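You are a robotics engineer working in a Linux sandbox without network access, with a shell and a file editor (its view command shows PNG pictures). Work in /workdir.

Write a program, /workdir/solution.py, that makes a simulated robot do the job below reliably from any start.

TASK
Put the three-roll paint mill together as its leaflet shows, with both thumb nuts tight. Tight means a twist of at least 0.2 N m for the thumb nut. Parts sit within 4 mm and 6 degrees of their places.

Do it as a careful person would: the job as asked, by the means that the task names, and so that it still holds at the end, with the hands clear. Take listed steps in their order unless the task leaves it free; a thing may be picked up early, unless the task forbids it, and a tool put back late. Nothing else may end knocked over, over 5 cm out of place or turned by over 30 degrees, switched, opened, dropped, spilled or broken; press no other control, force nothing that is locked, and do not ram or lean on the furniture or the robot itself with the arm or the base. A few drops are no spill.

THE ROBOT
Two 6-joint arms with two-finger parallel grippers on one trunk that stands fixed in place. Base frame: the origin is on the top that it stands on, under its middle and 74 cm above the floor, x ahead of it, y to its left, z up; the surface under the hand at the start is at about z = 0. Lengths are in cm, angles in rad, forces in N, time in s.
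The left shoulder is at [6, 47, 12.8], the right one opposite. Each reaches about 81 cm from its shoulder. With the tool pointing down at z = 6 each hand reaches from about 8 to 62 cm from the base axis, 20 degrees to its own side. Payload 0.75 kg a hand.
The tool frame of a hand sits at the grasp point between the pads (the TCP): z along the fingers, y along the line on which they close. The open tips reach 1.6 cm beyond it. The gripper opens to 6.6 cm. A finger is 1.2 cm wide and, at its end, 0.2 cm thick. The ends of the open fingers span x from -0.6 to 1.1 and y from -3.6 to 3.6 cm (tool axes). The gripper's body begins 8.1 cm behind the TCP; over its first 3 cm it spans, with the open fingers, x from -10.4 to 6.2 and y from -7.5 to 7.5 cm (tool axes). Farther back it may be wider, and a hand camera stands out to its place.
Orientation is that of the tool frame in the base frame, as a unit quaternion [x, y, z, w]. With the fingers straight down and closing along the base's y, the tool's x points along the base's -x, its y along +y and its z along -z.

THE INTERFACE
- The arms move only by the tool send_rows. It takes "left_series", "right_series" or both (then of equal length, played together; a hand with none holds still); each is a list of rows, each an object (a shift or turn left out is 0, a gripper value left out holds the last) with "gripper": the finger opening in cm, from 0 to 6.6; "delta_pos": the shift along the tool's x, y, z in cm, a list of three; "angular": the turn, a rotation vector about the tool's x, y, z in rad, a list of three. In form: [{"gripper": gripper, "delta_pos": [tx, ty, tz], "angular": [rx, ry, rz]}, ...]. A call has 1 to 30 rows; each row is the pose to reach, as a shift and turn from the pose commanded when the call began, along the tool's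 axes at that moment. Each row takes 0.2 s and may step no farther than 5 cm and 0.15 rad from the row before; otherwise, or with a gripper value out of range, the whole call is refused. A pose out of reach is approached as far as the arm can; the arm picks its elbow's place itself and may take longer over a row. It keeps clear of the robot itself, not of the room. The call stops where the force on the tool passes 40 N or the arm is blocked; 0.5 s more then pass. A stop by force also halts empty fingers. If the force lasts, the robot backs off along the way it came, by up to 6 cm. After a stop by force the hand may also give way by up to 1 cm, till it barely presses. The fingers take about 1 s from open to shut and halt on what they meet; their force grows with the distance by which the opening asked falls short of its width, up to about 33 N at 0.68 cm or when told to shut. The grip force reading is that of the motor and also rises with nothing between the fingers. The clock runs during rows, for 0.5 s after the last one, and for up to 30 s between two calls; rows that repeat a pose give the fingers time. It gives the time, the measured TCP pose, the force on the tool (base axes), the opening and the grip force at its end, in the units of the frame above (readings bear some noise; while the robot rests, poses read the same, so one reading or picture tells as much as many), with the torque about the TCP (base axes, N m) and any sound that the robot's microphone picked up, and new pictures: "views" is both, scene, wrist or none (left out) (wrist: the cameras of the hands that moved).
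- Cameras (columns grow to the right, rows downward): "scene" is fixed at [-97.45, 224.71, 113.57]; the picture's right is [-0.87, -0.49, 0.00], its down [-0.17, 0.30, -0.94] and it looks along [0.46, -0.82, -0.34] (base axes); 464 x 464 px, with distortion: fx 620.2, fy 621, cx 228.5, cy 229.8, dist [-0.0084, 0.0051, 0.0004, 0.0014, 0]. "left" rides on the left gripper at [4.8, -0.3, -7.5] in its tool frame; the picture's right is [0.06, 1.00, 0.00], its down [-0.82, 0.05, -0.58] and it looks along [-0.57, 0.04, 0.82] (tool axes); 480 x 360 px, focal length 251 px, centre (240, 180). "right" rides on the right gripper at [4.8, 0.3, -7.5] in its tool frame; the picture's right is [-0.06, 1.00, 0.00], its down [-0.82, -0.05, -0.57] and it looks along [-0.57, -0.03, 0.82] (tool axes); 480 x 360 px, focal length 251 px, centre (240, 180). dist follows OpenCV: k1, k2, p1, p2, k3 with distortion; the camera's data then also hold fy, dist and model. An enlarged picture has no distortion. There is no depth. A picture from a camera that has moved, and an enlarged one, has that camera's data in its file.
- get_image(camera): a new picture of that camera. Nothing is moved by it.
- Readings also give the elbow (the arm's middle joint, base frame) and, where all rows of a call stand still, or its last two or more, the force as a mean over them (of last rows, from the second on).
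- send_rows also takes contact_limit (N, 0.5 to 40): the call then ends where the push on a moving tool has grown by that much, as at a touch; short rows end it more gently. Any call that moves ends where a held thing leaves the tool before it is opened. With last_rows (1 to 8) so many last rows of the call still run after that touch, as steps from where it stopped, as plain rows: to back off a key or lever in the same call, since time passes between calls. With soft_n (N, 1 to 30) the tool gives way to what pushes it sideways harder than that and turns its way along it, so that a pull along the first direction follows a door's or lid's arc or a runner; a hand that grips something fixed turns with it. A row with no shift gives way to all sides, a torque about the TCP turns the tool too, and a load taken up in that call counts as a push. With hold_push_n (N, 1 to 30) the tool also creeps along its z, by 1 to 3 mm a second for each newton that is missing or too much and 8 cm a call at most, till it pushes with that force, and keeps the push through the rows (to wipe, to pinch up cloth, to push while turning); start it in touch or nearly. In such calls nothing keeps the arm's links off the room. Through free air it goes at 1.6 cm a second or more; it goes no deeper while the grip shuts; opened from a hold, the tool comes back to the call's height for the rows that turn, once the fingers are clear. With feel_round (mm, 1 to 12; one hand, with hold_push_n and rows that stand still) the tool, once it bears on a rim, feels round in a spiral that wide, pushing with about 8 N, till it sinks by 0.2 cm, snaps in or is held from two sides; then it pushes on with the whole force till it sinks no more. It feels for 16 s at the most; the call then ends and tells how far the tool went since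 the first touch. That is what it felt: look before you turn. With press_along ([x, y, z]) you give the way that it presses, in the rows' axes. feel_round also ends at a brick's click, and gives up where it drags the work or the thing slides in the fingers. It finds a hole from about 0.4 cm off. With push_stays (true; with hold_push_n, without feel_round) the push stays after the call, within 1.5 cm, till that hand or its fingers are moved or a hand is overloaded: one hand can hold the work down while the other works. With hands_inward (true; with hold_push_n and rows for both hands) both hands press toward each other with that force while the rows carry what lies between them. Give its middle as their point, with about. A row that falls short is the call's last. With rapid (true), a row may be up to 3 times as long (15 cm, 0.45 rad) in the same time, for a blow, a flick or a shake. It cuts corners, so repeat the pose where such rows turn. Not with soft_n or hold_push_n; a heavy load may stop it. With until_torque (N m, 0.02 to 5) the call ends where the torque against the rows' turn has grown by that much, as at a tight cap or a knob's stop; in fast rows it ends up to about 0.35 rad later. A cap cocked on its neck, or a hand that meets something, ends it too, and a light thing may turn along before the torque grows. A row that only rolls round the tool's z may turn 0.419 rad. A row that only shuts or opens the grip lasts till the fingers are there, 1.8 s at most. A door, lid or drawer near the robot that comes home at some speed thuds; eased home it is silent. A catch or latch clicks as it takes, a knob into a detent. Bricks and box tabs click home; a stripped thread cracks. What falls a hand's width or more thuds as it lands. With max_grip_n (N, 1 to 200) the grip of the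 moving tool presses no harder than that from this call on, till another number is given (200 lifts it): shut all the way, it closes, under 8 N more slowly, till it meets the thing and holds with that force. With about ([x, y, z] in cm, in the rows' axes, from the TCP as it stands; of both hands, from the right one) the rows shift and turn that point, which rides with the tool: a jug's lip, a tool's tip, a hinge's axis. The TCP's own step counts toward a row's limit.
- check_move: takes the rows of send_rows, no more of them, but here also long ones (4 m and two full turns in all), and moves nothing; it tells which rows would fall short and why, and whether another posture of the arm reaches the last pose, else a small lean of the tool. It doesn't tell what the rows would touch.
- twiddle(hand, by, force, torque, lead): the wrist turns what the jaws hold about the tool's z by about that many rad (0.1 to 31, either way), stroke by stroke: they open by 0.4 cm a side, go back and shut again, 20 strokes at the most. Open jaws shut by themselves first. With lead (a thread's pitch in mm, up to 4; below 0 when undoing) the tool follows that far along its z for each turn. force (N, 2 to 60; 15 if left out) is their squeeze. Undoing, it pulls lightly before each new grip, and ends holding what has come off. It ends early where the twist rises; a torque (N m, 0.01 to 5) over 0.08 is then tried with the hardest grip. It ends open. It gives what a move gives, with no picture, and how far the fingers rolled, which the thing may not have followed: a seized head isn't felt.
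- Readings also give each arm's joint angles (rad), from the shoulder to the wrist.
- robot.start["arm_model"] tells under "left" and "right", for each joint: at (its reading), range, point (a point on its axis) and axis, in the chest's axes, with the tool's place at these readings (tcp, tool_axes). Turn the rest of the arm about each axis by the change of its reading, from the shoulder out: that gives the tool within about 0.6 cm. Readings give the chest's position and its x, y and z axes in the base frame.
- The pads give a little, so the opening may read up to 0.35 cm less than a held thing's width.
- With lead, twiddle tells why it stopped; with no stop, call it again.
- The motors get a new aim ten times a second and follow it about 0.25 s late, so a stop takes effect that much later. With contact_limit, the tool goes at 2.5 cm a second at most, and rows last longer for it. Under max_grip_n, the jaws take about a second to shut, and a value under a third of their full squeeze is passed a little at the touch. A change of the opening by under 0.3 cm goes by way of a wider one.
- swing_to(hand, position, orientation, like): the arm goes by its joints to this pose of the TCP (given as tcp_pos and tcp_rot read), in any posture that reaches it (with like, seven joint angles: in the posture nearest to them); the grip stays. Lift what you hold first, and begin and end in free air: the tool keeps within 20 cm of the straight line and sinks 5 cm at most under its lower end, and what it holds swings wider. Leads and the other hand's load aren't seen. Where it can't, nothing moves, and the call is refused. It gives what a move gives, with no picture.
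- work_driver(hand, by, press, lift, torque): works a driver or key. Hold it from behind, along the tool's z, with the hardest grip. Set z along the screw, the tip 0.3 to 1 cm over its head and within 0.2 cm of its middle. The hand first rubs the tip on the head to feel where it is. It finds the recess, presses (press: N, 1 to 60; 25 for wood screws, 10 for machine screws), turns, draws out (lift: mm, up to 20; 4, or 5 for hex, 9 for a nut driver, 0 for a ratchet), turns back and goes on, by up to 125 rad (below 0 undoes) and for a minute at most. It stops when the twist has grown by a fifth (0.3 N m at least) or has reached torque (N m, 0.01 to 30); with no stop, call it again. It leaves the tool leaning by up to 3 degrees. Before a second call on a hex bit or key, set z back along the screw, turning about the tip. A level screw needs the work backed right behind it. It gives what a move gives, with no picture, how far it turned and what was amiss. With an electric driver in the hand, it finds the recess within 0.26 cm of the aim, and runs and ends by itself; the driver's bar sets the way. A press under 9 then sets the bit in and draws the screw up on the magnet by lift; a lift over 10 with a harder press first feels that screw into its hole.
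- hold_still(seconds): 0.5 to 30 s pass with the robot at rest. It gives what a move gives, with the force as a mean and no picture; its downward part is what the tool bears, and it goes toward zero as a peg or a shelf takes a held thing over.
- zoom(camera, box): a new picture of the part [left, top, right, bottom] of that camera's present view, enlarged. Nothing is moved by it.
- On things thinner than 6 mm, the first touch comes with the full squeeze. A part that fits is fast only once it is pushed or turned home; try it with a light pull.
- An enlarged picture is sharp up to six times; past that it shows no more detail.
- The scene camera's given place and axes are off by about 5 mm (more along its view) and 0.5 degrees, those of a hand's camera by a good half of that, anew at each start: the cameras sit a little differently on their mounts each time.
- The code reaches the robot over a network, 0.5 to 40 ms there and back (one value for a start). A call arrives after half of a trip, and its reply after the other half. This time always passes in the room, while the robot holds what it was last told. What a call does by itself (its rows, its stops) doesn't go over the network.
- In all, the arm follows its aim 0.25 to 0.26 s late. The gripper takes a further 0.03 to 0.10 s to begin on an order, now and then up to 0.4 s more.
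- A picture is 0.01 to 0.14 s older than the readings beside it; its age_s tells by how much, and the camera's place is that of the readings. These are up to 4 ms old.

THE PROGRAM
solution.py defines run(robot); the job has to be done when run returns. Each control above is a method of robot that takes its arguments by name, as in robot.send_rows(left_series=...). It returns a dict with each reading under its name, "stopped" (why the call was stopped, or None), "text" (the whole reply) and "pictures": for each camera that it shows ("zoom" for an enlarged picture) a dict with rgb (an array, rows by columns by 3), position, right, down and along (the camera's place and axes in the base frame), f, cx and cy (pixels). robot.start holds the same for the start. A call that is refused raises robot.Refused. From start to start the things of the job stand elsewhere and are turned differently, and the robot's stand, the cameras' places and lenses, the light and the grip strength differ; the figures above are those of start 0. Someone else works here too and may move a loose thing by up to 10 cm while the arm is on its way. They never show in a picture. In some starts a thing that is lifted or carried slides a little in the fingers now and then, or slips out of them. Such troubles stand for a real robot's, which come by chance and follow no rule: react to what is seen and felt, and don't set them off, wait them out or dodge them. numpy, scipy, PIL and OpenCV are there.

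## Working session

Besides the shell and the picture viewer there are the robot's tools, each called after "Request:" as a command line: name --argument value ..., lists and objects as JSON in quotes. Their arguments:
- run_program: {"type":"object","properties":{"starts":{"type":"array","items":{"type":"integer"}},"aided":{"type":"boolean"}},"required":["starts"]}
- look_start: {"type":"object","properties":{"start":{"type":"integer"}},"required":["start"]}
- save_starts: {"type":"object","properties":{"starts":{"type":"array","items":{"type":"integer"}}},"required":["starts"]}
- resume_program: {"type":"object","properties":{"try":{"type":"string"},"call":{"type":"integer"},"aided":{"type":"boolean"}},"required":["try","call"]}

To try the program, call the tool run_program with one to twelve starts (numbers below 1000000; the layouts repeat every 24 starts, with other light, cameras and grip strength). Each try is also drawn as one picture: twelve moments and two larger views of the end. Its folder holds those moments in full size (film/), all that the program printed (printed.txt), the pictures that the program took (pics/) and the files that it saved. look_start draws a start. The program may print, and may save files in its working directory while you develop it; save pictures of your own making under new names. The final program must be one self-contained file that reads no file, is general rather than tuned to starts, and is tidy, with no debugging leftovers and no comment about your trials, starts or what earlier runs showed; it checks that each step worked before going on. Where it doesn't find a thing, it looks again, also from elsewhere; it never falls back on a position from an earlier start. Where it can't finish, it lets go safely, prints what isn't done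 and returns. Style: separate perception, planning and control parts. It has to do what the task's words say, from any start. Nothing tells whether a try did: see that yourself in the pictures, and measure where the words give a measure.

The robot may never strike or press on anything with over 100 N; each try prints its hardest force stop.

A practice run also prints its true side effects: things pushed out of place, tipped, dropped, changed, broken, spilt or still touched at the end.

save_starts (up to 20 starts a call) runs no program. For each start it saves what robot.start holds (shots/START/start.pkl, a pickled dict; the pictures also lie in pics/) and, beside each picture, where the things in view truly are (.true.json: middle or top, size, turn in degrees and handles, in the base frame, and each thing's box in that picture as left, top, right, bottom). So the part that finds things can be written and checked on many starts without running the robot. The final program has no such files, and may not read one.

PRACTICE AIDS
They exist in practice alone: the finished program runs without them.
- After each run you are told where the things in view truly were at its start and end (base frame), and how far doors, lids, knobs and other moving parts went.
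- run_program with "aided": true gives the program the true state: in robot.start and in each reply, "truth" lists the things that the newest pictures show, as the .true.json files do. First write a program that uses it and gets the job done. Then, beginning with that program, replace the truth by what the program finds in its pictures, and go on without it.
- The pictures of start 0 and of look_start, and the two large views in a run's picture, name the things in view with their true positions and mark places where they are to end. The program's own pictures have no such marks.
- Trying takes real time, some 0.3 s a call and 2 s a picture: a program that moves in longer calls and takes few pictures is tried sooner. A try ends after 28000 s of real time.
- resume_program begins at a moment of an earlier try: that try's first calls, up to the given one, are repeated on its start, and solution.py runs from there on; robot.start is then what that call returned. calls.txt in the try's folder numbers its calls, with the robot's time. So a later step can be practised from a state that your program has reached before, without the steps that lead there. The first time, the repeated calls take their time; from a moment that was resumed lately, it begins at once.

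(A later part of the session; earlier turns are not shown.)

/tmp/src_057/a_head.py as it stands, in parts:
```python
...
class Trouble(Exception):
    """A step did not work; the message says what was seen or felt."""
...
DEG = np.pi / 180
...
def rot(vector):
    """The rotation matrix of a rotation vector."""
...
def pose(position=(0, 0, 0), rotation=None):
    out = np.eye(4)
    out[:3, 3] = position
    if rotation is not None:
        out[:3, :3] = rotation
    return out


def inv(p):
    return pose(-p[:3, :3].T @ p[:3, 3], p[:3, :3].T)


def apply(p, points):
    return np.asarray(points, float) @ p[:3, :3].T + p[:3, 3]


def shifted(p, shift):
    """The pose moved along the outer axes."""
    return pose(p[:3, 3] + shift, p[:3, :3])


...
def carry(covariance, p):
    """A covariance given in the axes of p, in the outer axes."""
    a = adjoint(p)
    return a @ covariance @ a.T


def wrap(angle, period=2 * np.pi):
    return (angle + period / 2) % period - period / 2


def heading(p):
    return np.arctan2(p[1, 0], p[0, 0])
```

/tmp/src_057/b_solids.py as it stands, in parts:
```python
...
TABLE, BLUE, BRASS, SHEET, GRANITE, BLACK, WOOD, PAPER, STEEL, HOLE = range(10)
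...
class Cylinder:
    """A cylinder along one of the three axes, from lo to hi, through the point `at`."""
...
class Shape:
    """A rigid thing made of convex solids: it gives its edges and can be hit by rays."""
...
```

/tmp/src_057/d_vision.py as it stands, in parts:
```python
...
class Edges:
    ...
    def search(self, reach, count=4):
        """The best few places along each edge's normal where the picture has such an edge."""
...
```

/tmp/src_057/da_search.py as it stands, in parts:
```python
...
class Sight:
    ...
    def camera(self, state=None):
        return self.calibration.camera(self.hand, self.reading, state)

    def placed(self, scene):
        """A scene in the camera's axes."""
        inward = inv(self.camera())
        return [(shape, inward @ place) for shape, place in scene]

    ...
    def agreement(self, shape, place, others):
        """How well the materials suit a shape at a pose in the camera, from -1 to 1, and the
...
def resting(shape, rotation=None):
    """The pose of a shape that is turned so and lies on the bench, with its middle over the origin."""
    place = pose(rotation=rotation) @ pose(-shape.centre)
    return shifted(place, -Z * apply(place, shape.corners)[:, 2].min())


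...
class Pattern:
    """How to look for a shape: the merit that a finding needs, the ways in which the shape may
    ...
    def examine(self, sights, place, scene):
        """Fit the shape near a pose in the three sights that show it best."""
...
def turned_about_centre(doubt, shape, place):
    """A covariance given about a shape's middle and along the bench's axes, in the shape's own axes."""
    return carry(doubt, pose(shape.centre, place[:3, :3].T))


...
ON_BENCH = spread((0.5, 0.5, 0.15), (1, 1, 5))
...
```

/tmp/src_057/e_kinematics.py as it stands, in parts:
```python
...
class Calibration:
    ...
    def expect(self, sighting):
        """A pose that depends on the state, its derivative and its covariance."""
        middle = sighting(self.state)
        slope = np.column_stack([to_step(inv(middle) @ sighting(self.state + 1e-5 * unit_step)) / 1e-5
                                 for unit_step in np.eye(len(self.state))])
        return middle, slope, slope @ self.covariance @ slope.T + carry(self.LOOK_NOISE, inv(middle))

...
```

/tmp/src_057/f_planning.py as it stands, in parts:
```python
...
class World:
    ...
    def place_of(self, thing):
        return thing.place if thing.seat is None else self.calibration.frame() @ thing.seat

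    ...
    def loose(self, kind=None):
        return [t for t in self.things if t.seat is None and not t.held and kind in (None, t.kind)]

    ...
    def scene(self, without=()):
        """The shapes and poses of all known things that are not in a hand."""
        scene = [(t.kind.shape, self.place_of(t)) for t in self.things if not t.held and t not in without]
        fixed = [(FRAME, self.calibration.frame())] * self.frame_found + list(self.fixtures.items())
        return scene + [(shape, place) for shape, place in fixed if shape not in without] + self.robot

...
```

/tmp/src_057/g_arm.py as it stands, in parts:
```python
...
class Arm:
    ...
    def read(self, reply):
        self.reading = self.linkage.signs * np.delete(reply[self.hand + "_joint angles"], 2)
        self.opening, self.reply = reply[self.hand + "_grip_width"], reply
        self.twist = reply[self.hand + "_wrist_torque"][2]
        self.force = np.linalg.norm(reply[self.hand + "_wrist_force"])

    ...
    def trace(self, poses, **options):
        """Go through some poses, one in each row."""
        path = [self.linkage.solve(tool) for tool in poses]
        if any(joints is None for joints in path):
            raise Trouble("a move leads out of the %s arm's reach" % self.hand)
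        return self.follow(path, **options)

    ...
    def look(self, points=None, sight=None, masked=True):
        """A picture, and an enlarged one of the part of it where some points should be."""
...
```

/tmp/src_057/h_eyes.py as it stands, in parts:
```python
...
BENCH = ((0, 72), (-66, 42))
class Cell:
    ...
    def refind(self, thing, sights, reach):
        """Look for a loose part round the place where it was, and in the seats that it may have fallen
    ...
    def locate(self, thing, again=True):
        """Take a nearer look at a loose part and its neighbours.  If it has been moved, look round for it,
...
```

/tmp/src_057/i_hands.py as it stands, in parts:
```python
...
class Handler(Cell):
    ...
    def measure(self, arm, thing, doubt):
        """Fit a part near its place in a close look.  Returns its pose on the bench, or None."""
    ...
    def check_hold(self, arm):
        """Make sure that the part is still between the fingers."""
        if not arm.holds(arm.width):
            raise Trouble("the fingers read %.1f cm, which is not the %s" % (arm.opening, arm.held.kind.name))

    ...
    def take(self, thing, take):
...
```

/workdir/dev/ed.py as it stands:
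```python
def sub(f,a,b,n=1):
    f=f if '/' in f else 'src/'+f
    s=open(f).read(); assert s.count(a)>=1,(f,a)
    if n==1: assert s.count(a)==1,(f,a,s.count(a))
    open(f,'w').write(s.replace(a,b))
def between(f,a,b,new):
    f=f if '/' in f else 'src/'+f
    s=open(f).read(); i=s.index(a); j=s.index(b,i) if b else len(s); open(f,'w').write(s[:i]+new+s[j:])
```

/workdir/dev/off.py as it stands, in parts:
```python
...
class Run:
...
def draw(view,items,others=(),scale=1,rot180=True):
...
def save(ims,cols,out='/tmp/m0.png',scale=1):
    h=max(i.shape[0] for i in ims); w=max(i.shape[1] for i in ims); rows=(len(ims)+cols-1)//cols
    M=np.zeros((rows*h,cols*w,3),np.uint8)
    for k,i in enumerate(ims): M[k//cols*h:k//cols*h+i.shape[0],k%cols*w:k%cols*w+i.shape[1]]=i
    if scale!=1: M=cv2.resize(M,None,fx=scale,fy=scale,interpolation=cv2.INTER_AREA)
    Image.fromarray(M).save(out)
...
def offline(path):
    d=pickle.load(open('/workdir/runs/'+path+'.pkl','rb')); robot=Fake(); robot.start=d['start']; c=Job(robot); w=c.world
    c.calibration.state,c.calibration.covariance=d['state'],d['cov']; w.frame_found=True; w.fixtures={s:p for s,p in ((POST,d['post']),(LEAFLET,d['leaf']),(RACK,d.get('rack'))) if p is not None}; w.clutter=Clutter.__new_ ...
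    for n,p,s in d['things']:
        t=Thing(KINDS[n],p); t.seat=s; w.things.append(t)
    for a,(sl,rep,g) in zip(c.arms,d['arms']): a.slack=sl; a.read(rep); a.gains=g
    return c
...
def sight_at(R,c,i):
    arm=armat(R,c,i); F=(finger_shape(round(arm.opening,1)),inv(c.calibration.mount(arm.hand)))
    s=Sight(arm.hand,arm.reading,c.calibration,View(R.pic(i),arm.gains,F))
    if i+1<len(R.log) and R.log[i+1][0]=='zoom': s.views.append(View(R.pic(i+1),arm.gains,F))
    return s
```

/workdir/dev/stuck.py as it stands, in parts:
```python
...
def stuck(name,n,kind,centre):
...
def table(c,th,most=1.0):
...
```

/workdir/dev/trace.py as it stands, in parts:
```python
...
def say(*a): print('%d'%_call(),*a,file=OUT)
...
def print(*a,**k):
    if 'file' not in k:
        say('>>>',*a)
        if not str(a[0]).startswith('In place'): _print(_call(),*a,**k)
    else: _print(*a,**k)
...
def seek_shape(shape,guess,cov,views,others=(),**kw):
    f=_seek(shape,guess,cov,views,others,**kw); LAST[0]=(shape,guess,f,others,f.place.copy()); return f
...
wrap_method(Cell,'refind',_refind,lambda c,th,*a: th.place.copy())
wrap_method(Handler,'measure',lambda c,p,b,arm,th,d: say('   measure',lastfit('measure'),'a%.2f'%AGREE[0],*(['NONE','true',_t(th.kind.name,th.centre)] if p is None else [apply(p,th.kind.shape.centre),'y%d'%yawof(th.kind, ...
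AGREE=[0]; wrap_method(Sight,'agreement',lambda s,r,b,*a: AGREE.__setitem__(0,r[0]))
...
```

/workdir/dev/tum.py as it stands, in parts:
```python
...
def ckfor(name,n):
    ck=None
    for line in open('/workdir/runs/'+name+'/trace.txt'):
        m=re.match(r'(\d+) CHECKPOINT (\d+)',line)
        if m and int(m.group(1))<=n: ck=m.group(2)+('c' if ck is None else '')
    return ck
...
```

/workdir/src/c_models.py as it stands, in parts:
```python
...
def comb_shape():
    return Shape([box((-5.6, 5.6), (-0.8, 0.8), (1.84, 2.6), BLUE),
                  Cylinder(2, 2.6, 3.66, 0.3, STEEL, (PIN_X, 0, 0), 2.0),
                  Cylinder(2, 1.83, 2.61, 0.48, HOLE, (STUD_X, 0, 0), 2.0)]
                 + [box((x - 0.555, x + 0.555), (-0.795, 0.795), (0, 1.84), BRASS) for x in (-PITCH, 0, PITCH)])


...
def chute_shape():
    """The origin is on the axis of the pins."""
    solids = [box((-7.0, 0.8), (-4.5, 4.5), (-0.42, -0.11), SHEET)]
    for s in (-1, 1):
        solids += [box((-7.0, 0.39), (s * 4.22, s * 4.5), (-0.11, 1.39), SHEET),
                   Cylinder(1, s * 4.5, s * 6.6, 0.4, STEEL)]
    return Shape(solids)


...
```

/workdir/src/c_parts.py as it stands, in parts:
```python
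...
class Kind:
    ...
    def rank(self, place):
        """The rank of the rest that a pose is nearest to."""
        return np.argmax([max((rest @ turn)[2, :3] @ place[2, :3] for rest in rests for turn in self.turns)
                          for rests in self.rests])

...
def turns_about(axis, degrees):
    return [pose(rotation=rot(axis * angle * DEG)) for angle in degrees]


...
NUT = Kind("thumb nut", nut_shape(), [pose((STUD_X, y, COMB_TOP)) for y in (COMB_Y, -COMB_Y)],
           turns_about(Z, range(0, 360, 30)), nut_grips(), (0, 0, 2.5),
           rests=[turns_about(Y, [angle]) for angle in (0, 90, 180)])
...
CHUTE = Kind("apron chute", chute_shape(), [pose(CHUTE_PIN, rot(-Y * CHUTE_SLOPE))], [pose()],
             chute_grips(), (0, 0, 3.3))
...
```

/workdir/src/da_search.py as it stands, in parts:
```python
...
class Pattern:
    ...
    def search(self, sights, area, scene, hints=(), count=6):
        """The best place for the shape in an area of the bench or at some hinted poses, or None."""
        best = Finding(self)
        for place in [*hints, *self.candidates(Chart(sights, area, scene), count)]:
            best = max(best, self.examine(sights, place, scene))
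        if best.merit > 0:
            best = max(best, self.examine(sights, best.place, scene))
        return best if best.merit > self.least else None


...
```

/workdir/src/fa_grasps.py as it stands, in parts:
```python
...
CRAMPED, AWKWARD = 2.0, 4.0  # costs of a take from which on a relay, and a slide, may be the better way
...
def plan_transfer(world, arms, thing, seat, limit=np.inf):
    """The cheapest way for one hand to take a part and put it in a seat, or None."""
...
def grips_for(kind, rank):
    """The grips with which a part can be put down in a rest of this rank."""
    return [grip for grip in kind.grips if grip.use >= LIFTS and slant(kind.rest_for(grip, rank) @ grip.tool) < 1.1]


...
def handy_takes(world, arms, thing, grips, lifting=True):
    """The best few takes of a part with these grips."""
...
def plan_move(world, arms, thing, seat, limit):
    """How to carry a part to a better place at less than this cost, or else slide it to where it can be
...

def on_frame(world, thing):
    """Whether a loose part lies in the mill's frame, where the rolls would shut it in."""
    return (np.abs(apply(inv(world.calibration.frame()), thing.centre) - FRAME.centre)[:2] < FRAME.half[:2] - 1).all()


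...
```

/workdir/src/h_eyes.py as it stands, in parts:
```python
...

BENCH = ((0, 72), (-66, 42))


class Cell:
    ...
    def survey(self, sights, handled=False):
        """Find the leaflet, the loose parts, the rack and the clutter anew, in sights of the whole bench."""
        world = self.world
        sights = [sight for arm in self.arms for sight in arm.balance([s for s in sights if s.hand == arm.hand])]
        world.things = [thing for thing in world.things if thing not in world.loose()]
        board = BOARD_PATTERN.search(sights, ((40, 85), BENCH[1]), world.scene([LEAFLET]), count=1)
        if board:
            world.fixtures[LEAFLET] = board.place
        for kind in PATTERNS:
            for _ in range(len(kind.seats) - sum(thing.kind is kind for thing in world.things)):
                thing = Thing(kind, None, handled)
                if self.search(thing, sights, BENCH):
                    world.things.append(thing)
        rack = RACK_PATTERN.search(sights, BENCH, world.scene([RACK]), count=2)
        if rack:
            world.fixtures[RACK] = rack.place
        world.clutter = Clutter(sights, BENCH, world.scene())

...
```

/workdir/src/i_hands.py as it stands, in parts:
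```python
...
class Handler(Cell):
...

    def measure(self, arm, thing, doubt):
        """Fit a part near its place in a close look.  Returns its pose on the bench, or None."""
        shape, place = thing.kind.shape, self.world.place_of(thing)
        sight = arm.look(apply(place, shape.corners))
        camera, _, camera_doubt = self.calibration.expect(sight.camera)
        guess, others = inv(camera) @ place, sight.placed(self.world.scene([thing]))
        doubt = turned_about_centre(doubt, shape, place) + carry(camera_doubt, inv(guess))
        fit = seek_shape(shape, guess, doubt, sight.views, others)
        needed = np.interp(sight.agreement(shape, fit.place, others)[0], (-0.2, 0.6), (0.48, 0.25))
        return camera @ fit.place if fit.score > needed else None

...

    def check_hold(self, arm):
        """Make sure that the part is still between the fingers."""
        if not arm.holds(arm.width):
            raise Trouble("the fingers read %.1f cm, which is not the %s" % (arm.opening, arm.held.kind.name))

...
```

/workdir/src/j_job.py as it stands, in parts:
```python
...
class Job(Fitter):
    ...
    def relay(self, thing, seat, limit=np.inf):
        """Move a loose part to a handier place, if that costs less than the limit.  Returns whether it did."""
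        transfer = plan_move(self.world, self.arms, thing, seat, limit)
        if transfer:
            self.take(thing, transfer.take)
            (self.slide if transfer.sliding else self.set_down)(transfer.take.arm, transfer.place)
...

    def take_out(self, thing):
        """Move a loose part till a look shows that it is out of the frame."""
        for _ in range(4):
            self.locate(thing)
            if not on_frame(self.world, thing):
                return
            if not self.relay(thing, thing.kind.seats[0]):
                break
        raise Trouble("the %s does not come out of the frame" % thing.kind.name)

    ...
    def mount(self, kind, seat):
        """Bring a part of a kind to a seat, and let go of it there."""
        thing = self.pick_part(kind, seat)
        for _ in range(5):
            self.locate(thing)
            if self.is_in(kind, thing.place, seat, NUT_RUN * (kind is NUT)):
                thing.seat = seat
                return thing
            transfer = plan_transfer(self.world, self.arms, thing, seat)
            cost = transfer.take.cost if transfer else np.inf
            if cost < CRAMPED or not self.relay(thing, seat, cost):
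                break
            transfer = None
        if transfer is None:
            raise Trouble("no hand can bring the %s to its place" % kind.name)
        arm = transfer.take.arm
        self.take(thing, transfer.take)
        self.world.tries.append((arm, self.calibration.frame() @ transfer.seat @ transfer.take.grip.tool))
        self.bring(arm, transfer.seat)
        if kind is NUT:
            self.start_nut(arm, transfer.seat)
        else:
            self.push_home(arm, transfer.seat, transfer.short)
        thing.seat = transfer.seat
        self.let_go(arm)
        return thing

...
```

```bash
cd /workdir && python3 - <<'E'
exec(open('/workdir/dev/stuck.py').read())
_e=Pattern.examine
def e(p,s,pl,sc):
    r=_e(p,s,pl,sc); print(type(p).__name__,round(r.merit,2),apply(pl,p.shape.centre),'->',apply(r.place,p.shape.centre),'yaw',round(wrap(heading(r.place)-np.pi/2)/DEG),r.place[2,:3].round(1)) if r.merit>0.2 else 0; return r
Pattern.examine=e
name='059_start161'; R=Run(name); ims=[]
for n,ctr in ((985,(36.4,-23)),(991,(38.9,-25.3))):
    c=offline(name+'/ck'+ckfor(name,n)); th=c.world.loose(CHUTE)[0]; th.handled=True
    S=[sight_at(R,c,i) for i in [i for i in range(n-14,n+1) if R.log[i][0]=='get_image'][-2:]]
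    th.place=shifted(th.place,np.append(ctr,1)-th.centre); print(n); c.refind(th,S,16)
    for s in S: ims.append(draw(s.views[-1],[(CHUTE.shape,inv(s.camera())@th.place)],s.placed(c.world.scene([th]))))
save([cv2.resize(i,(480,360)) for i in ims],2)
E
```

```text
985
Pattern 0.58 [ 38.8  -25.     0.91] -> [ 38.94 -25.43   1.01] yaw 107 [-0. -0.  1.]
Pattern 0.65 [ 38.8  -25.     0.91] -> [ 38.93 -25.23   0.79] yaw -73 [0. 0. 1.]
Pattern 0.66 [ 38.93 -25.23   0.79] -> [ 38.92 -25.23   0.77] yaw -74 [0. 0. 1.]
991
Pattern 0.43 [ 38.9  -25.3    0.91] -> [ 39.02 -25.5    0.8 ] yaw 108 [ 0. -0.  1.]
Pattern 0.52 [ 38.9  -25.3    0.91] -> [ 38.96 -25.31   0.71] yaw -74 [-0. -0.  1.]
Pattern 0.6 [ 38.96 -25.31   0.71] -> [ 38.92 -25.25   0.73] yaw -74 [ 0. -0.  1.]
```

View /tmp/m0.png

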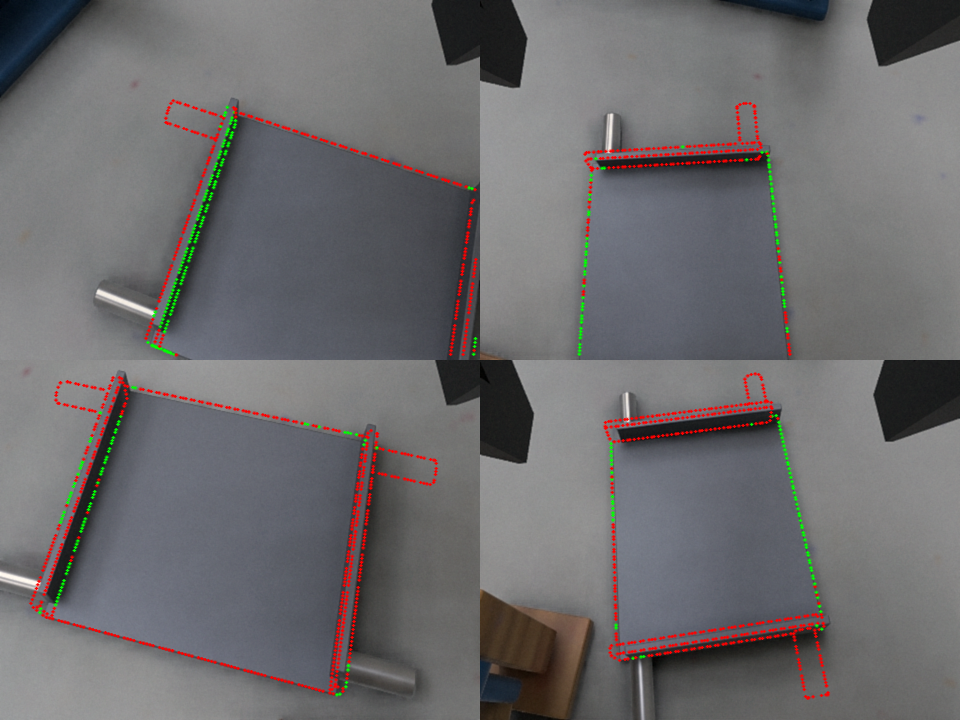

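```bash
cd /workdir && sed -n 60,241p src/d_vision.py
```

```text
    directions = unit(rays)
    for shape, place in scene:
        centre = apply(place, shape.centre)
        along = directions @ centre
        index = np.flatnonzero(centre @ centre - np.maximum(along, 0) ** 2 < shape.radius ** 2)
        if len(index):
            d, m, n = shape.cast(inv(place)[:3, 3], rays[index] @ place[:3, :3])
            nearer = d < depth[index]
            index = index[nearer]
            depth[index], material[index], normal[index] = d[nearer], m[nearer], n[nearer] @ place[:3, :3].T
    return depth, material, normal


class Edges:
    """The edges of a shape that a view should show, and the materials on their two sides."""

    def __init__(self, shape, place, view, others=(), spacing=4.0):
        rows = shape.edges(inv(place)[:3, 3])
        seen = apply(place, rows[:, :3])
        pixels = view.project(seen)
        along = view.project(seen + EDGE_STEP * rows[:, 3:6] @ place[:3, :3].T) - pixels
        length = np.linalg.norm(along, axis=1)
        usable = (seen[:, 2] > 2) & view.holds(pixels)
        turn = np.floor(np.cumsum(np.where(usable, np.minimum(length / spacing, 1), 0)))
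        index = np.flatnonzero(usable & (np.diff(turn, prepend=0) > 0))
        along = unit(along[index])
        pixels, normals, depth = pixels[index], np.column_stack([-along[:, 1], along[:, 0]]), seen[index, 2]

        rays = view.rays(pixels + np.array([-0.6, 0.6, -2.2, 2.2])[:, None, None] * normals).reshape(-1, 3)
        d, m, n = (a.reshape(4, len(index), *a.shape[1:]) for a in cast_scene([(shape, place), *others], rays))
        broad = (m[:2] == m[2:]).all(0)
        d, m, n = np.minimum(d[:2], 1e3), m[:2], n[:2]
        slack = 0.1 + 2.0 * np.sqrt(depth / view.f)
        own = np.abs(d - depth) < slack
        in_sight = own.any(0) & (d.min(0) > depth - slack)
        crease = (n[0] * n[1]).sum(1) < 0.8
        step = np.abs(d[0] - d[1]) > slack + 0.1
        keep = in_sight & broad & ((m[0] != m[1]) | crease | step) & (m != GRANITE).any(0)
        self.view, self.index = view, index[keep]
        self.points, self.normals, self.trust = rows[self.index, :3], normals[keep], rows[self.index, 6]
        self.pixels, m, n = pixels[keep], m[:, keep], n[:, keep]

        # The changes of tint, light and roughness that are due from one side to the other.
        shade = BRIGHTNESS[m] + SHADING * (n @ view.up - 1) * (m != TABLE)
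        self.tint_due, self.light_due = (np.nan_to_num(a[1] - a[0])[:, None] for a in (BLUENESS[m], shade))
        self.rough_due = ((m[1] == GRANITE) * 1.0 - (m[0] == GRANITE))[:, None]
        self.own_tint, self.open_side = BLUENESS[m][:, :, None], np.isin(m, (TABLE, HOLE))[:, :, None]
        self.taps = np.arange(-3, 4) if self.rough_due.any() else np.array([-3, 0, 3])
        self.tap_step = np.where(self.rough_due[:, 0] != 0, np.maximum(0.15 * view.f / depth[keep], 1.2), 0.5)

    def __len__(self):
        return len(self.points)

    def sample(self, pixels):
        """Mean colour and its scatter along each edge's direction (axis 0), at some pixels for each."""
        along = self.tap_step[:, None, None] * self.normals[:, None, ::-1] * [1, -1]
        colours = np.stack([read_at(self.view.rgb, pixels + k * along) for k in self.taps])
        return np.dstack([colours.mean(0), 3 * colours[..., 1].std(0) * np.abs(self.rough_due)])

    def likeness(self, before, after):
        """How well the samples on the two sides of a line suit each edge, from 0 to 1."""
        tint, light = np.moveaxis(looks(np.stack([before, after])), -1, 0)
        rough = np.stack([side[..., 3] / (3 * side[..., 1] + 25) + 0.02 for side in (before, after)])
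        astray = np.where(self.open_side, 0, np.maximum(np.abs(tint - self.own_tint) - 0.12, 0))
        tint, light = tint[1] - tint[0], light[1] - light[0]
        tinted = np.abs(self.tint_due) > 0.3
        by_tint = np.where(tinted, 2.2 * tint / np.where(tinted, self.tint_due, 1) - 0.2,
                           self.open_side.any(0) * (np.abs(tint) - 0.1) / 0.15)
        by_light = np.clip((np.abs(light) - 0.02) / 0.16, 0, 1) * np.where(
            light * np.sign(self.light_due) > 0, 1, np.clip(1.3 - 2 * np.abs(self.light_due), 0, 1))
        by_rough = 1.3 - 2 * (rough[0] / rough[1]) ** self.rough_due
        smooth_outside = np.clip(1.7 - 12 * np.where(self.rough_due > 0, rough[0], rough[1]), 0, 1)
        other_cue = np.where(tinted, 0, np.maximum(by_light * smooth_outside, by_rough))
        return np.clip(np.maximum(by_tint, other_cue), 0, 1) * np.exp(-(astray ** 2).sum(0) / 0.3 ** 2)

    def search(self, reach, count=4):
        """The best few places along each edge's normal where the picture has such an edge."""
        steps = np.arange(-reach - 2, reach + 3)
        line = self.pixels[:, None] + steps[:, None] * self.normals[:, None]
        samples = self.sample(line)
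        slope = np.linalg.norm(samples[:, 2:] - samples[:, :-2], axis=2)
        left, middle, right = slope[:, :-2], slope[:, 1:-1], slope[:, 2:]
        peak = (middle > left) & (middle >= right) & self.view.holds(line[:, 2:-2])
        quality = peak * self.likeness(samples[:, :-4], samples[:, 4:])
        quality *= 0.5 + 0.5 * middle / ((middle * (quality > 0.2)).max(1, keepdims=True) + 1e-6).clip(middle)
        offset = steps[2:-2] + 0.5 * (left - right) / np.minimum(left - 2 * middle + right, -1e-6)
        best = np.argsort(-quality, axis=1)[:, :count]
        self.quality = np.take_along_axis(quality, best, 1)
        self.offsets = np.where(self.quality > 0, np.take_along_axis(offset, best, 1), 0)

    def slide(self, reach, stride=2):
        """The best shift of all edges together, within reach pixels."""
        steps = np.arange(-reach, reach + 1, stride)
        shifts = np.stack(np.meshgrid(steps, steps), -1).reshape(-1, 2)
        middle, half = self.pixels[:, None] + shifts, stride * self.normals[:, None]
        likeness = self.likeness(self.sample(middle - half), self.sample(middle + half))
        return shifts[(self.trust @ (likeness * self.view.holds(middle))).argmax()]

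    def jacobian(self, place):
        """How far each edge moves along its normal for a small step of the shape."""
        seen = apply(place, self.points)
        pull = np.column_stack([self.normals, -(self.normals * seen[:, :2]).sum(1) / seen[:, 2]])
        pull = (pull * self.view.f / seen[:, 2:]) @ place[:3, :3]
        return np.hstack([pull, np.cross(self.points, pull)])


class Fit:
    """A shape's pose in the camera, its covariance, and the share of its edges that were found."""

    def __init__(self, place, covariance, score=0.0, count=0):
        self.place, self.covariance, self.score, self.count = place, covariance, score, count


EDGE_NOISE = 2.0


def fit_shape(shape, guess, covariance, views, others=(), start=None, reaches=(10, 5, 3)):
    """Pull a shape's edges onto those of the views.  guess and covariance are the prior."""
    place, prior = (guess if start is None else start), np.linalg.inv(covariance)
    result = Fit(place, covariance)
    for reach in reaches:
        edges = [e for e in (Edges(shape, place, view, others) for view in views) if len(e)]
        if sum(map(len, edges)) < 8:
            return Fit(place, covariance)
        for e in edges:
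            e.search(reach)
        jacobian = np.vstack([e.jacobian(place) for e in edges])
        offsets, quality = np.vstack([e.offsets for e in edges]), np.vstack([e.quality for e in edges])
        trust = np.concatenate([e.trust for e in edges])
        pull, step = prior @ to_step(inv(place) @ guess), np.zeros(6)
        for width in np.geomspace(0.6 * reach, max(0.6, 0.15 * reach), 8):
            vote = quality * np.exp(-0.5 * ((offsets - (jacobian @ step)[:, None]) / width) ** 2)
            total = vote.sum(1)
            weight = trust * total / (total + 0.15) / EDGE_NOISE ** 2
            aim = (vote * offsets).sum(1) / (total + 1e-9)
            information = prior + jacobian.T @ (weight[:, None] * jacobian)
            step = np.linalg.solve(information, pull + jacobian.T @ (weight * aim))
        found = (np.minimum(2 * quality, 1) * np.exp(-0.5 * ((offsets - (jacobian @ step)[:, None]) / 1.2) ** 4)).max(1)
        place = place @ to_pose(step)
        result = Fit(place, np.linalg.inv(information), found @ trust / trust.sum(), trust.sum())
    return result


def seek_shape(shape, guess, covariance, views, others=()):
    """fit_shape for a guess that may be far off: it also tries sliding the edges over the first view."""
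    view, centre = views[0], apply(guess, shape.centre)
    doubt = carry(covariance, pose(-shape.centre))
    reach = 2.5 * view.f / np.linalg.norm(centre) * np.sqrt(np.linalg.eigvalsh(doubt[:3, :3]).max())
    near = fit_shape(shape, guess, covariance, views, others, reaches=(7, 4, 3))
    edges = Edges(shape, guess, view, others if reach < 12 else (), spacing=6.0)
    if reach < 5 or len(edges) < 8:
        return near
    shift = edges.slide(2 * int(np.clip(reach / 2, 2, 18)))
    before, after = unit(view.rays(view.project(centre) + np.array([(0, 0), shift])))
    slid = pose(rotation=rot(np.cross(before, after))) @ guess
    far = fit_shape(shape, guess, covariance, views, others, slid, (8, 5, 3))
    return far if far.score > near.score + 0.02 else near


def white_balance(pictures):
    """Gains that make the bench grey, from one camera's pictures: it fills most of the pale parts
    of them that lie near the robot."""
    pale = [np.ones((1, 3))]
    for picture in pictures:
        view = View(picture)
        colours = cv2.blur(view.raw, (5, 5))[::4, ::4].reshape(-1, 3)
        ground = meet_level(camera_pose(picture), view.rays(view.grid(4)), 0).reshape(-1, 3)
        pale.append(colours[(colours.min(1) > 90) & (colours.max(1) < 245) & (colours.min(1) > 0.7 * colours.max(1))
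                            & (np.abs(ground[:, 0] - 24) < 22) & (np.abs(ground[:, 1]) < 60)])
    pale = np.vstack(pale)
    return np.median(pale.mean(1, keepdims=True) / pale, axis=0)


def camera_pose(picture):
    u, _, vt = np.linalg.svd(np.column_stack([picture["right"], picture["down"], picture["along"]]))
    return pose(picture["position"], u @ vt)


def meet_level(camera, rays, height):
    """Where a camera's rays meet a level plane."""
    rays = rays @ camera[:3, :3].T
    return camera[:3, 3] + rays * (height - camera[2, 3]) / np.minimum(rays[..., 2:], -1e-3)
```

```bash
cd /workdir && cat > dev/flip.py <<'E'
exec(open('/workdir/dev/stuck.py').read())
def both(name,n,ims=None,kind=CHUTE):
    R=Run(name); c=offline(name+'/ck'+ckfor(name,n)); th=c.world.loose(kind)[0]
    l=[l for l in open(R.dir+'/trace.txt') if l.startswith('%d   refind %s'%(n,kind.name))][0]
    ctr=np.array([float(v) for v in re.search(r'\] \[(.*?)\]',l).group(1).split()]); yaw=float(re.search(r'true.* y(-?\d+)',l).group(1))
    S=[sight_at(R,c,i) for i in [i for i in range(n-14,n+1) if R.log[i][0]=='get_image'][-2:]]; out=[]
    for flip in (0,180):
        pl=shifted(resting(kind.shape,rot(Z*(yaw+90+flip)*DEG)),ctr*(1,1,0)); o=[]
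        for s in S:
            cam=s.camera(); oth=s.placed(c.world.scene([th]))
            f=seek_shape(kind.shape,inv(cam)@pl,turned_about_centre(ON_BENCH,kind.shape,pl),s.views,oth)
            o.append((round(f.score,2),round(s.agreement(kind.shape,f.place,oth)[0],2)))
            if ims is not None and not flip: ims.append(cv2.resize(draw(s.views[-1],[(kind.shape,f.place)],oth),(480,360)))
        out.append(o)
    return np.array(out)
E
python3 - <<'E'
exec(open('/workdir/dev/flip.py').read())
ims=[]
for n in (985,991): print(both('059_start161',n,ims).tolist())
save(ims,2)
E
```

```text
[[[0.77, 0.97], [0.6, 0.98]], [[0.71, 0.98], [0.58, 0.99]]]
[[[0.83, 0.98], [0.59, 0.92]], [[0.75, 0.98], [0.5, 0.91]]]
```

View /tmp/m0.png

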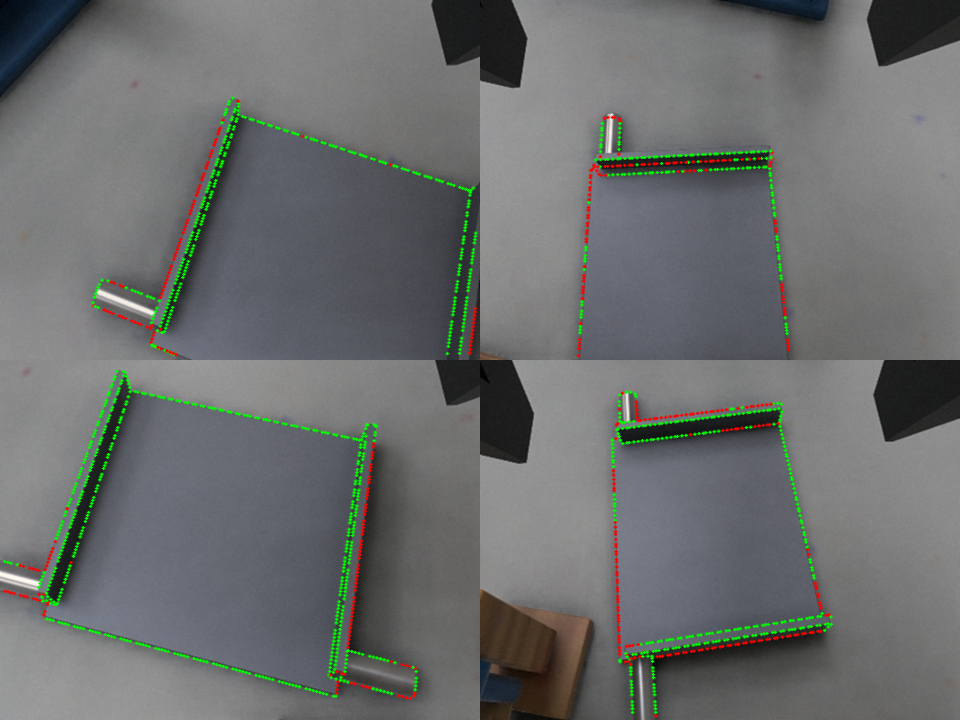

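```bash
cd /workdir && cat > dev/flip2.py <<'E'
exec(open('/workdir/dev/stuck.py').read())
kind=KINDS[sys.argv[1]]; res=[]
def variant(tr):
    solids=[]
    for s in (chute_shape() if kind is CHUTE else comb_shape()).solids:
        if isinstance(s,Cylinder): s.trust=tr
        solids.append(s)
    return Shape(solids)
TR=(1,2,3,4.5); SH=[variant(t) for t in TR]
for d in sorted(glob.glob('/workdir/runs/05[2-9]_*'))[int(sys.argv[2])::2]:
    name=os.path.basename(d)
    if not os.path.exists(d+'/log.pkl'): continue
    L=[l for l in open(d+'/trace.txt') if re.match(r'\d+   refind %s True.*moved 0.* t0'%kind.name,l)][:1]
    for l in L:
        n=int(l.split()[0]); R=Run(name); c=offline(name+'/ck'+ckfor(name,n))
        ctr=np.array([float(v) for v in re.search(r'\] \[(.*?)\]',l).group(1).split()]); yaw=float(re.search(r'true.* y(-?\d+)',l).group(1))
        th=min(c.world.loose(kind),key=lambda t:np.linalg.norm(t.centre-ctr))
        S=[sight_at(R,c,i) for i in [i for i in range(n-14,n+1) if R.log[i][0]=='get_image'][-2:]]; row=[]
        for sh in SH:
            P=Pattern.__new__(Pattern); P.shape,P.doubt=sh,ON_BENCH
            row.append([P.examine(S,shifted(resting(sh,rot(Z*(yaw+90+flip)*DEG)),ctr*(1,1,0)),c.world.scene([th])).merit for flip in (0,180)])
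        res.append(row); print(name[4:],' '.join('%.2f/%.2f'%tuple(r) for r in row),flush=True)
E
(python3 dev/flip2.py 'apron chute' 0 > /tmp/a0 & python3 dev/flip2.py 'apron chute' 1 > /tmp/a1; wait); paste /tmp/a0 /tmp/a1
```

```text
start120 0.65/0.56 0.63/0.51 0.60/0.46 0.62/0.41	start121 0.67/0.58 0.66/0.53 0.66/0.48 0.66/0.43
start122 0.57/0.54 0.57/0.50 0.57/0.48 0.57/0.44	start124 0.61/0.53 0.62/0.48 0.61/0.45 0.61/0.40
start125 0.55/0.48 0.55/0.45 0.55/0.42 0.54/0.38	start126 0.63/0.52 0.63/0.48 0.64/0.44 0.65/0.37
start127 0.69/0.63 0.68/0.57 0.67/0.52 0.63/0.47	start128 0.64/0.55 0.66/0.51 0.67/0.46 0.67/0.42
start125 0.55/0.47 0.55/0.44 0.56/0.41 0.53/0.37	start129 0.57/0.53 0.55/0.48 0.54/0.44 0.53/0.39
start131 0.56/0.52 0.56/0.48 0.56/0.45 0.58/0.42	start132 0.71/0.61 0.67/0.55 0.67/0.50 0.68/0.44
start133 0.69/0.57 0.68/0.52 0.67/0.47 0.68/0.42	start134 0.67/0.58 0.66/0.53 0.66/0.50 0.66/0.46
start136 0.67/0.60 0.67/0.55 0.67/0.51 0.65/0.45	start137 0.73/0.63 0.71/0.58 0.71/0.53 0.71/0.47
start138 0.65/0.56 0.64/0.51 0.65/0.46 0.66/0.42	start142 0.57/0.48 0.57/0.43 0.56/0.37 0.56/0.33
start141 0.54/0.53 0.54/0.48 0.54/0.44 0.54/0.41	start130 0.80/0.68 0.79/0.63 0.78/0.58 0.78/0.52
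start123 0.54/0.46 0.55/0.42 0.56/0.39 0.58/0.34	start143 0.71/0.59 0.71/0.54 0.70/0.49 0.71/0.45
start139 0.65/0.54 0.63/0.48 0.63/0.44 0.66/0.38	start150 0.59/0.47 0.59/0.44 0.60/0.41 0.60/0.37
start145 0.68/0.59 0.67/0.54 0.70/0.49 0.70/0.44	start163 0.71/0.58 0.67/0.51 0.68/0.46 0.66/0.42
start158 0.71/0.65 0.71/0.59 0.70/0.55 0.70/0.49	start152 0.69/0.58 0.69/0.54 0.69/0.51 0.69/0.46
start146 0.66/0.57 0.64/0.52 0.63/0.49 0.63/0.45	start161 0.74/0.63 0.70/0.58 0.70/0.53 0.70/0.48
start156 0.74/0.62 0.70/0.55 0.70/0.50 0.71/0.44	
```

```bash
cd /workdir && (python3 dev/flip2.py 'bearing comb' 0 > /tmp/a0 & python3 dev/flip2.py 'bearing comb' 1 > /tmp/a1; wait); paste /tmp/a0 /tmp/a1; grep -h 'refind bearing comb True' runs/05*/trace.txt runs/04[1-9]*/trace.txt | python3 -c "
import sys,re
n=0;bad=[]
for l in sys.stdin:
    m=re.search(r'\] y(-?\d+) up.*true.* y(-?\d+) t0',l)
    if m:
        n+=1
        if abs((int(m.group(1))-int(m.group(2))+180)%360-180)>30: bad.append(l.strip()[:140])
print(n,bad)"
```

```text
start120 0.60/0.52 0.59/0.47 0.59/0.42 0.58/0.39	start121 0.68/0.53 0.68/0.48 0.70/0.45 0.71/0.41
start122 0.46/0.37 0.49/0.35 0.51/0.33 0.53/0.31	start124 0.44/0.39 0.46/0.36 0.47/0.34 0.47/0.32
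start125 0.68/0.59 0.68/0.53 0.68/0.50 0.68/0.46	start126 0.64/0.55 0.62/0.50 0.61/0.47 0.61/0.44
start127 0.51/0.43 0.51/0.39 0.51/0.36 0.51/0.34	start128 0.58/0.49 0.57/0.43 0.56/0.38 0.55/0.33
start125 0.67/0.59 0.67/0.53 0.67/0.49 0.66/0.45	start129 0.59/0.51 0.57/0.45 0.57/0.42 0.56/0.38
start131 0.57/0.49 0.55/0.45 0.54/0.42 0.54/0.38	start132 0.50/0.42 0.50/0.39 0.50/0.37 0.50/0.34
start133 0.49/0.41 0.51/0.39 0.52/0.38 0.54/0.37	start134 0.62/0.51 0.61/0.46 0.58/0.41 0.58/0.35
start136 0.72/0.65 0.72/0.59 0.71/0.54 0.70/0.49	start137 0.66/0.54 0.66/0.49 0.66/0.44 0.66/0.40
start138 0.64/0.55 0.62/0.48 0.61/0.43 0.60/0.39	start139 0.77/0.70 0.76/0.64 0.74/0.59 0.72/0.53
start141 0.47/0.41 0.49/0.38 0.51/0.37 0.52/0.34	start142 0.57/0.49 0.55/0.43 0.54/0.39 0.54/0.33
start123 0.61/0.53 0.60/0.48 0.59/0.44 0.59/0.40	start130 0.61/0.53 0.60/0.48 0.59/0.45 0.59/0.41
start139 0.77/0.70 0.76/0.64 0.74/0.59 0.73/0.53	start143 0.46/0.38 0.47/0.37 0.49/0.35 0.50/0.34
start145 0.70/0.56 0.70/0.49 0.70/0.44 0.71/0.39	start150 0.62/0.54 0.60/0.49 0.59/0.46 0.58/0.42
start158 0.62/0.52 0.62/0.45 0.61/0.41 0.60/0.35	start163 0.84/0.76 0.82/0.70 0.80/0.65 0.78/0.59
start146 0.46/0.38 0.49/0.36 0.52/0.34 0.59/0.32	start152 0.65/0.55 0.64/0.47 0.63/0.43 0.63/0.39
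start156 0.48/0.42 0.49/0.39 0.49/0.36 0.49/0.34	start161 0.65/0.56 0.65/0.50 0.66/0.45 0.64/0.41
130 []
```

```bash
cd /workdir && python3 - <<'E'
exec(open('dev/ed.py').read())
sub('src/c_models.py','Cylinder(1, s * 4.5, s * 6.6, 0.4, STEEL)]','Cylinder(1, s * 4.5, s * 6.6, 0.4, STEEL, trust=4.0)]')
sub('src/c_models.py','''    """The origin is on the axis of the pins."""''','''    """The origin is on the axis of the pins, which alone tell its two ends apart."""''')
sub('src/da_search.py','''        if best.merit > 0:
            best = max(best, self.examine(sights, best.place, scene))
''','''        middle = pose(self.shape.centre)
        for turn in turns_about(Z, (0, 180)) if best.merit > 0 else ():  # some shapes are much alike end for end
            best = max(best, self.examine(sights, best.place @ middle @ turn @ inv(middle), scene))
''')
sub('src/h_eyes.py','''BENCH = ((0, 72), (-66, 42))
''','''BENCH = ((0, 72), (-66, 42))
STRAY = ((-12, 72), (-66, 52))  # where a part that has fallen may get to
''')
sub('src/h_eyes.py','if self.search(thing, sights, BENCH):','if self.search(thing, sights, STRAY if handled else BENCH):')
between('src/i_hands.py','    def measure(self','    def check_hold(','''    def measure(self, arm, thing, doubt, hidden=None):
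        """Fit a part near its place in a close look.  Returns its pose on the bench, None if it is not
        there, and `hidden` if the place can't be seen."""
        shape, place = thing.kind.shape, self.world.place_of(thing)
        sight = arm.look(apply(place, shape.corners))
        camera, _, camera_doubt = self.calibration.expect(sight.camera)
        guess, others = inv(camera) @ place, sight.placed(self.world.scene([thing]))
        doubt = turned_about_centre(doubt, shape, place) + carry(camera_doubt, inv(guess))
        fit = seek_shape(shape, guess, doubt, sight.views, others)
        agreement, shown = sight.agreement(shape, fit.place, others)
        if fit.score > np.interp(agreement, (-0.2, 0.6), (0.48, 0.25)):
            return camera @ fit.place
        return hidden if shown < 0.2 else None

    def follow_part(self, arm, thing, doubt):
        """Correct a loose part's place from the hand that is on its way to it."""
        place = self.measure(arm, thing, doubt, thing.place)
        if place is None:
            raise Trouble("the %s does not show where it was" % thing.kind.name)
        thing.place = place

''')
sub('src/fa_grasps.py','''def on_frame(world, thing):''','''def hindrance(world, arms, thing):
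    """A loose neighbour without which a part could be lifted with room to spare, or None."""
    grips = grips_for(thing.kind, thing.kind.rank(thing.place))
    for other in sorted(world.loose(), key=lambda other: np.linalg.norm(other.centre - thing.centre))[1:3]:
        world.things.remove(other)
        takes = handy_takes(world, arms, thing, grips)
        world.things.append(other)
        if takes and takes[0].cost < CRAMPED:
            return other
    return None


def on_frame(world, thing):''')
sub('src/j_job.py','''    def take_out(self''','''    def make_way(self, thing, seat, cost):
        """Move a part whose take is cramped, or else the neighbour that is in the way, if that is better
        than a take of this cost.  Returns whether something was moved."""
        if self.relay(thing, seat, CRAMPED):
            return True
        other = hindrance(self.world, self.arms, thing)
        if other:
            self.locate(other)
        return other and self.relay(other, other.kind.seats[0], CRAMPED) or self.relay(thing, seat, cost)

    def take_out(self''')
sub('src/j_job.py','if cost < CRAMPED or not self.relay(thing, seat, cost):','if cost < CRAMPED or not self.make_way(thing, seat, cost):')
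sub('dev/trace.py',"lambda c,p,b,arm,th,d: say('   measure'","lambda c,p,b,arm,th,d,h=None: say('   measure'")
E
cat dev/resurvey.py; python3 - <<'E'
exec(open('/workdir/dev/stuck.py').read())
name='059_start161'; R=Run(name)
for n,ctr in ((985,(36.4,-23)),(991,(38.9,-25.3))):
    c=offline(name+'/ck'+ckfor(name,n)); th=c.world.loose(CHUTE)[0]; th.handled=True
    S=[sight_at(R,c,i) for i in [i for i in range(n-14,n+1) if R.log[i][0]=='get_image'][-2:]]
    th.place=shifted(th.place,np.append(ctr,1)-th.centre); print(n,c.refind(th,S,16),th.centre,wrap(heading(th.place)-np.pi/2)/DEG)
name='059_start152'; R=Run(name)
for n,ctr in ((674,(35,-2.7)),(706,(32,-1.5))):
    c=offline(name+'/ck'+ckfor(name,n)); th=c.world.loose(CHUTE)[0]; th.handled=True
    S=[sight_at(R,c,i) for i in [i for i in range(n-14,n+1) if R.log[i][0]=='get_image'][-2:]]
    th.place=shifted(th.place,np.append(ctr,1)-th.centre); print(n,c.refind(th,S,16),th.centre,wrap(heading(th.place)-np.pi/2)/DEG,th.place[2,:3])
R,c,th=stuck('059_start146',595,'thumb nut',(46,-24.5))
t0=time.time(); t=plan_transfer(c.world,c.arms,th,NUT.seats[1]); print(t and t.take.cost, plan_move(c.world,c.arms,th,NUT.seats[1],CRAMPED)); o=hindrance(c.world,c.arms,th); print(o and (o.kind.name,o.centre))
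if o: m=plan_move(c.world,c.arms,o,o.kind.seats[0],CRAMPED); print(m and (m.take.cost,m.place[:3,3]),time.time()-t0)
else: table(c,th,0.8)
E
```

```text
exec(open('/workdir/dev/off.py').read())
def resurvey(name):
    R=Run(name); c=offline(name+'/ck0c'); old=[(t.kind,t.centre) for t in c.world.things]
    end=pickle.load(open(R.dir+'/ck0c.pkl','rb'))['call']
    calls=[i for i in range(1,end+1) if R.log[i][0]=='get_image' and not (i<end and R.log[i+1][0]=='zoom')]
    S=[sight_at(R,c,i) for i in calls]
    c.world.things=[]; c.world.fixtures={}
    M=[]
    _s=Pattern.search; _e=Pattern.examine; E=[]
    def ex(p,*a,**k):
        r=_e(p,*a,**k); E.append(r); return r
    def se(p,*a,**k):
        E.clear(); r=_s(p,*a,**k)
        if p.shape in [k.shape for k in ROLLS]:
            far=[f.merit for f in E if r is None or gap(f.place,r.place)[0]>2 or abs(f.place[:3,1]@r.place[:3,1]-1)>0.1]
            M.append('%.2f/%.2f'%(r.merit if r else 0,max(far+[0])))
        return r
    Pattern.search,Pattern.examine=se,ex
    c.survey(S); Pattern.search,Pattern.examine=_s,_e
    bad=[k.name for k,p in old if not any(t.kind is k and np.linalg.norm(t.centre-p)<1 for t in c.world.things)]
    print(name,len(S),len(old),len(c.world.things),bad,M,flush=True)
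for n in sys.argv[1:]:
    try: resurvey(n)
    except Exception as e: print(n,'ERR',repr(e)[:80])
985 True [ 38.93 -25.21   1.02] 106.18877672754145
991 True [ 38.94 -25.58   1.14] 107.8178521468446
674 True [32.21  4.22  9.66] 94.6897248012813 [-0.23 -0.8  -0.56]
706 True [31.48  4.01 11.16] -81.42247662125494 [ 0.13  0.69 -0.71]
3.1857048810707207 None
('hopper', array([ 48.98, -26.19,   2.02]))
(np.float64(0.19223522106684807), array([ 48., -44.,   0.])) 3.818729877471924
```

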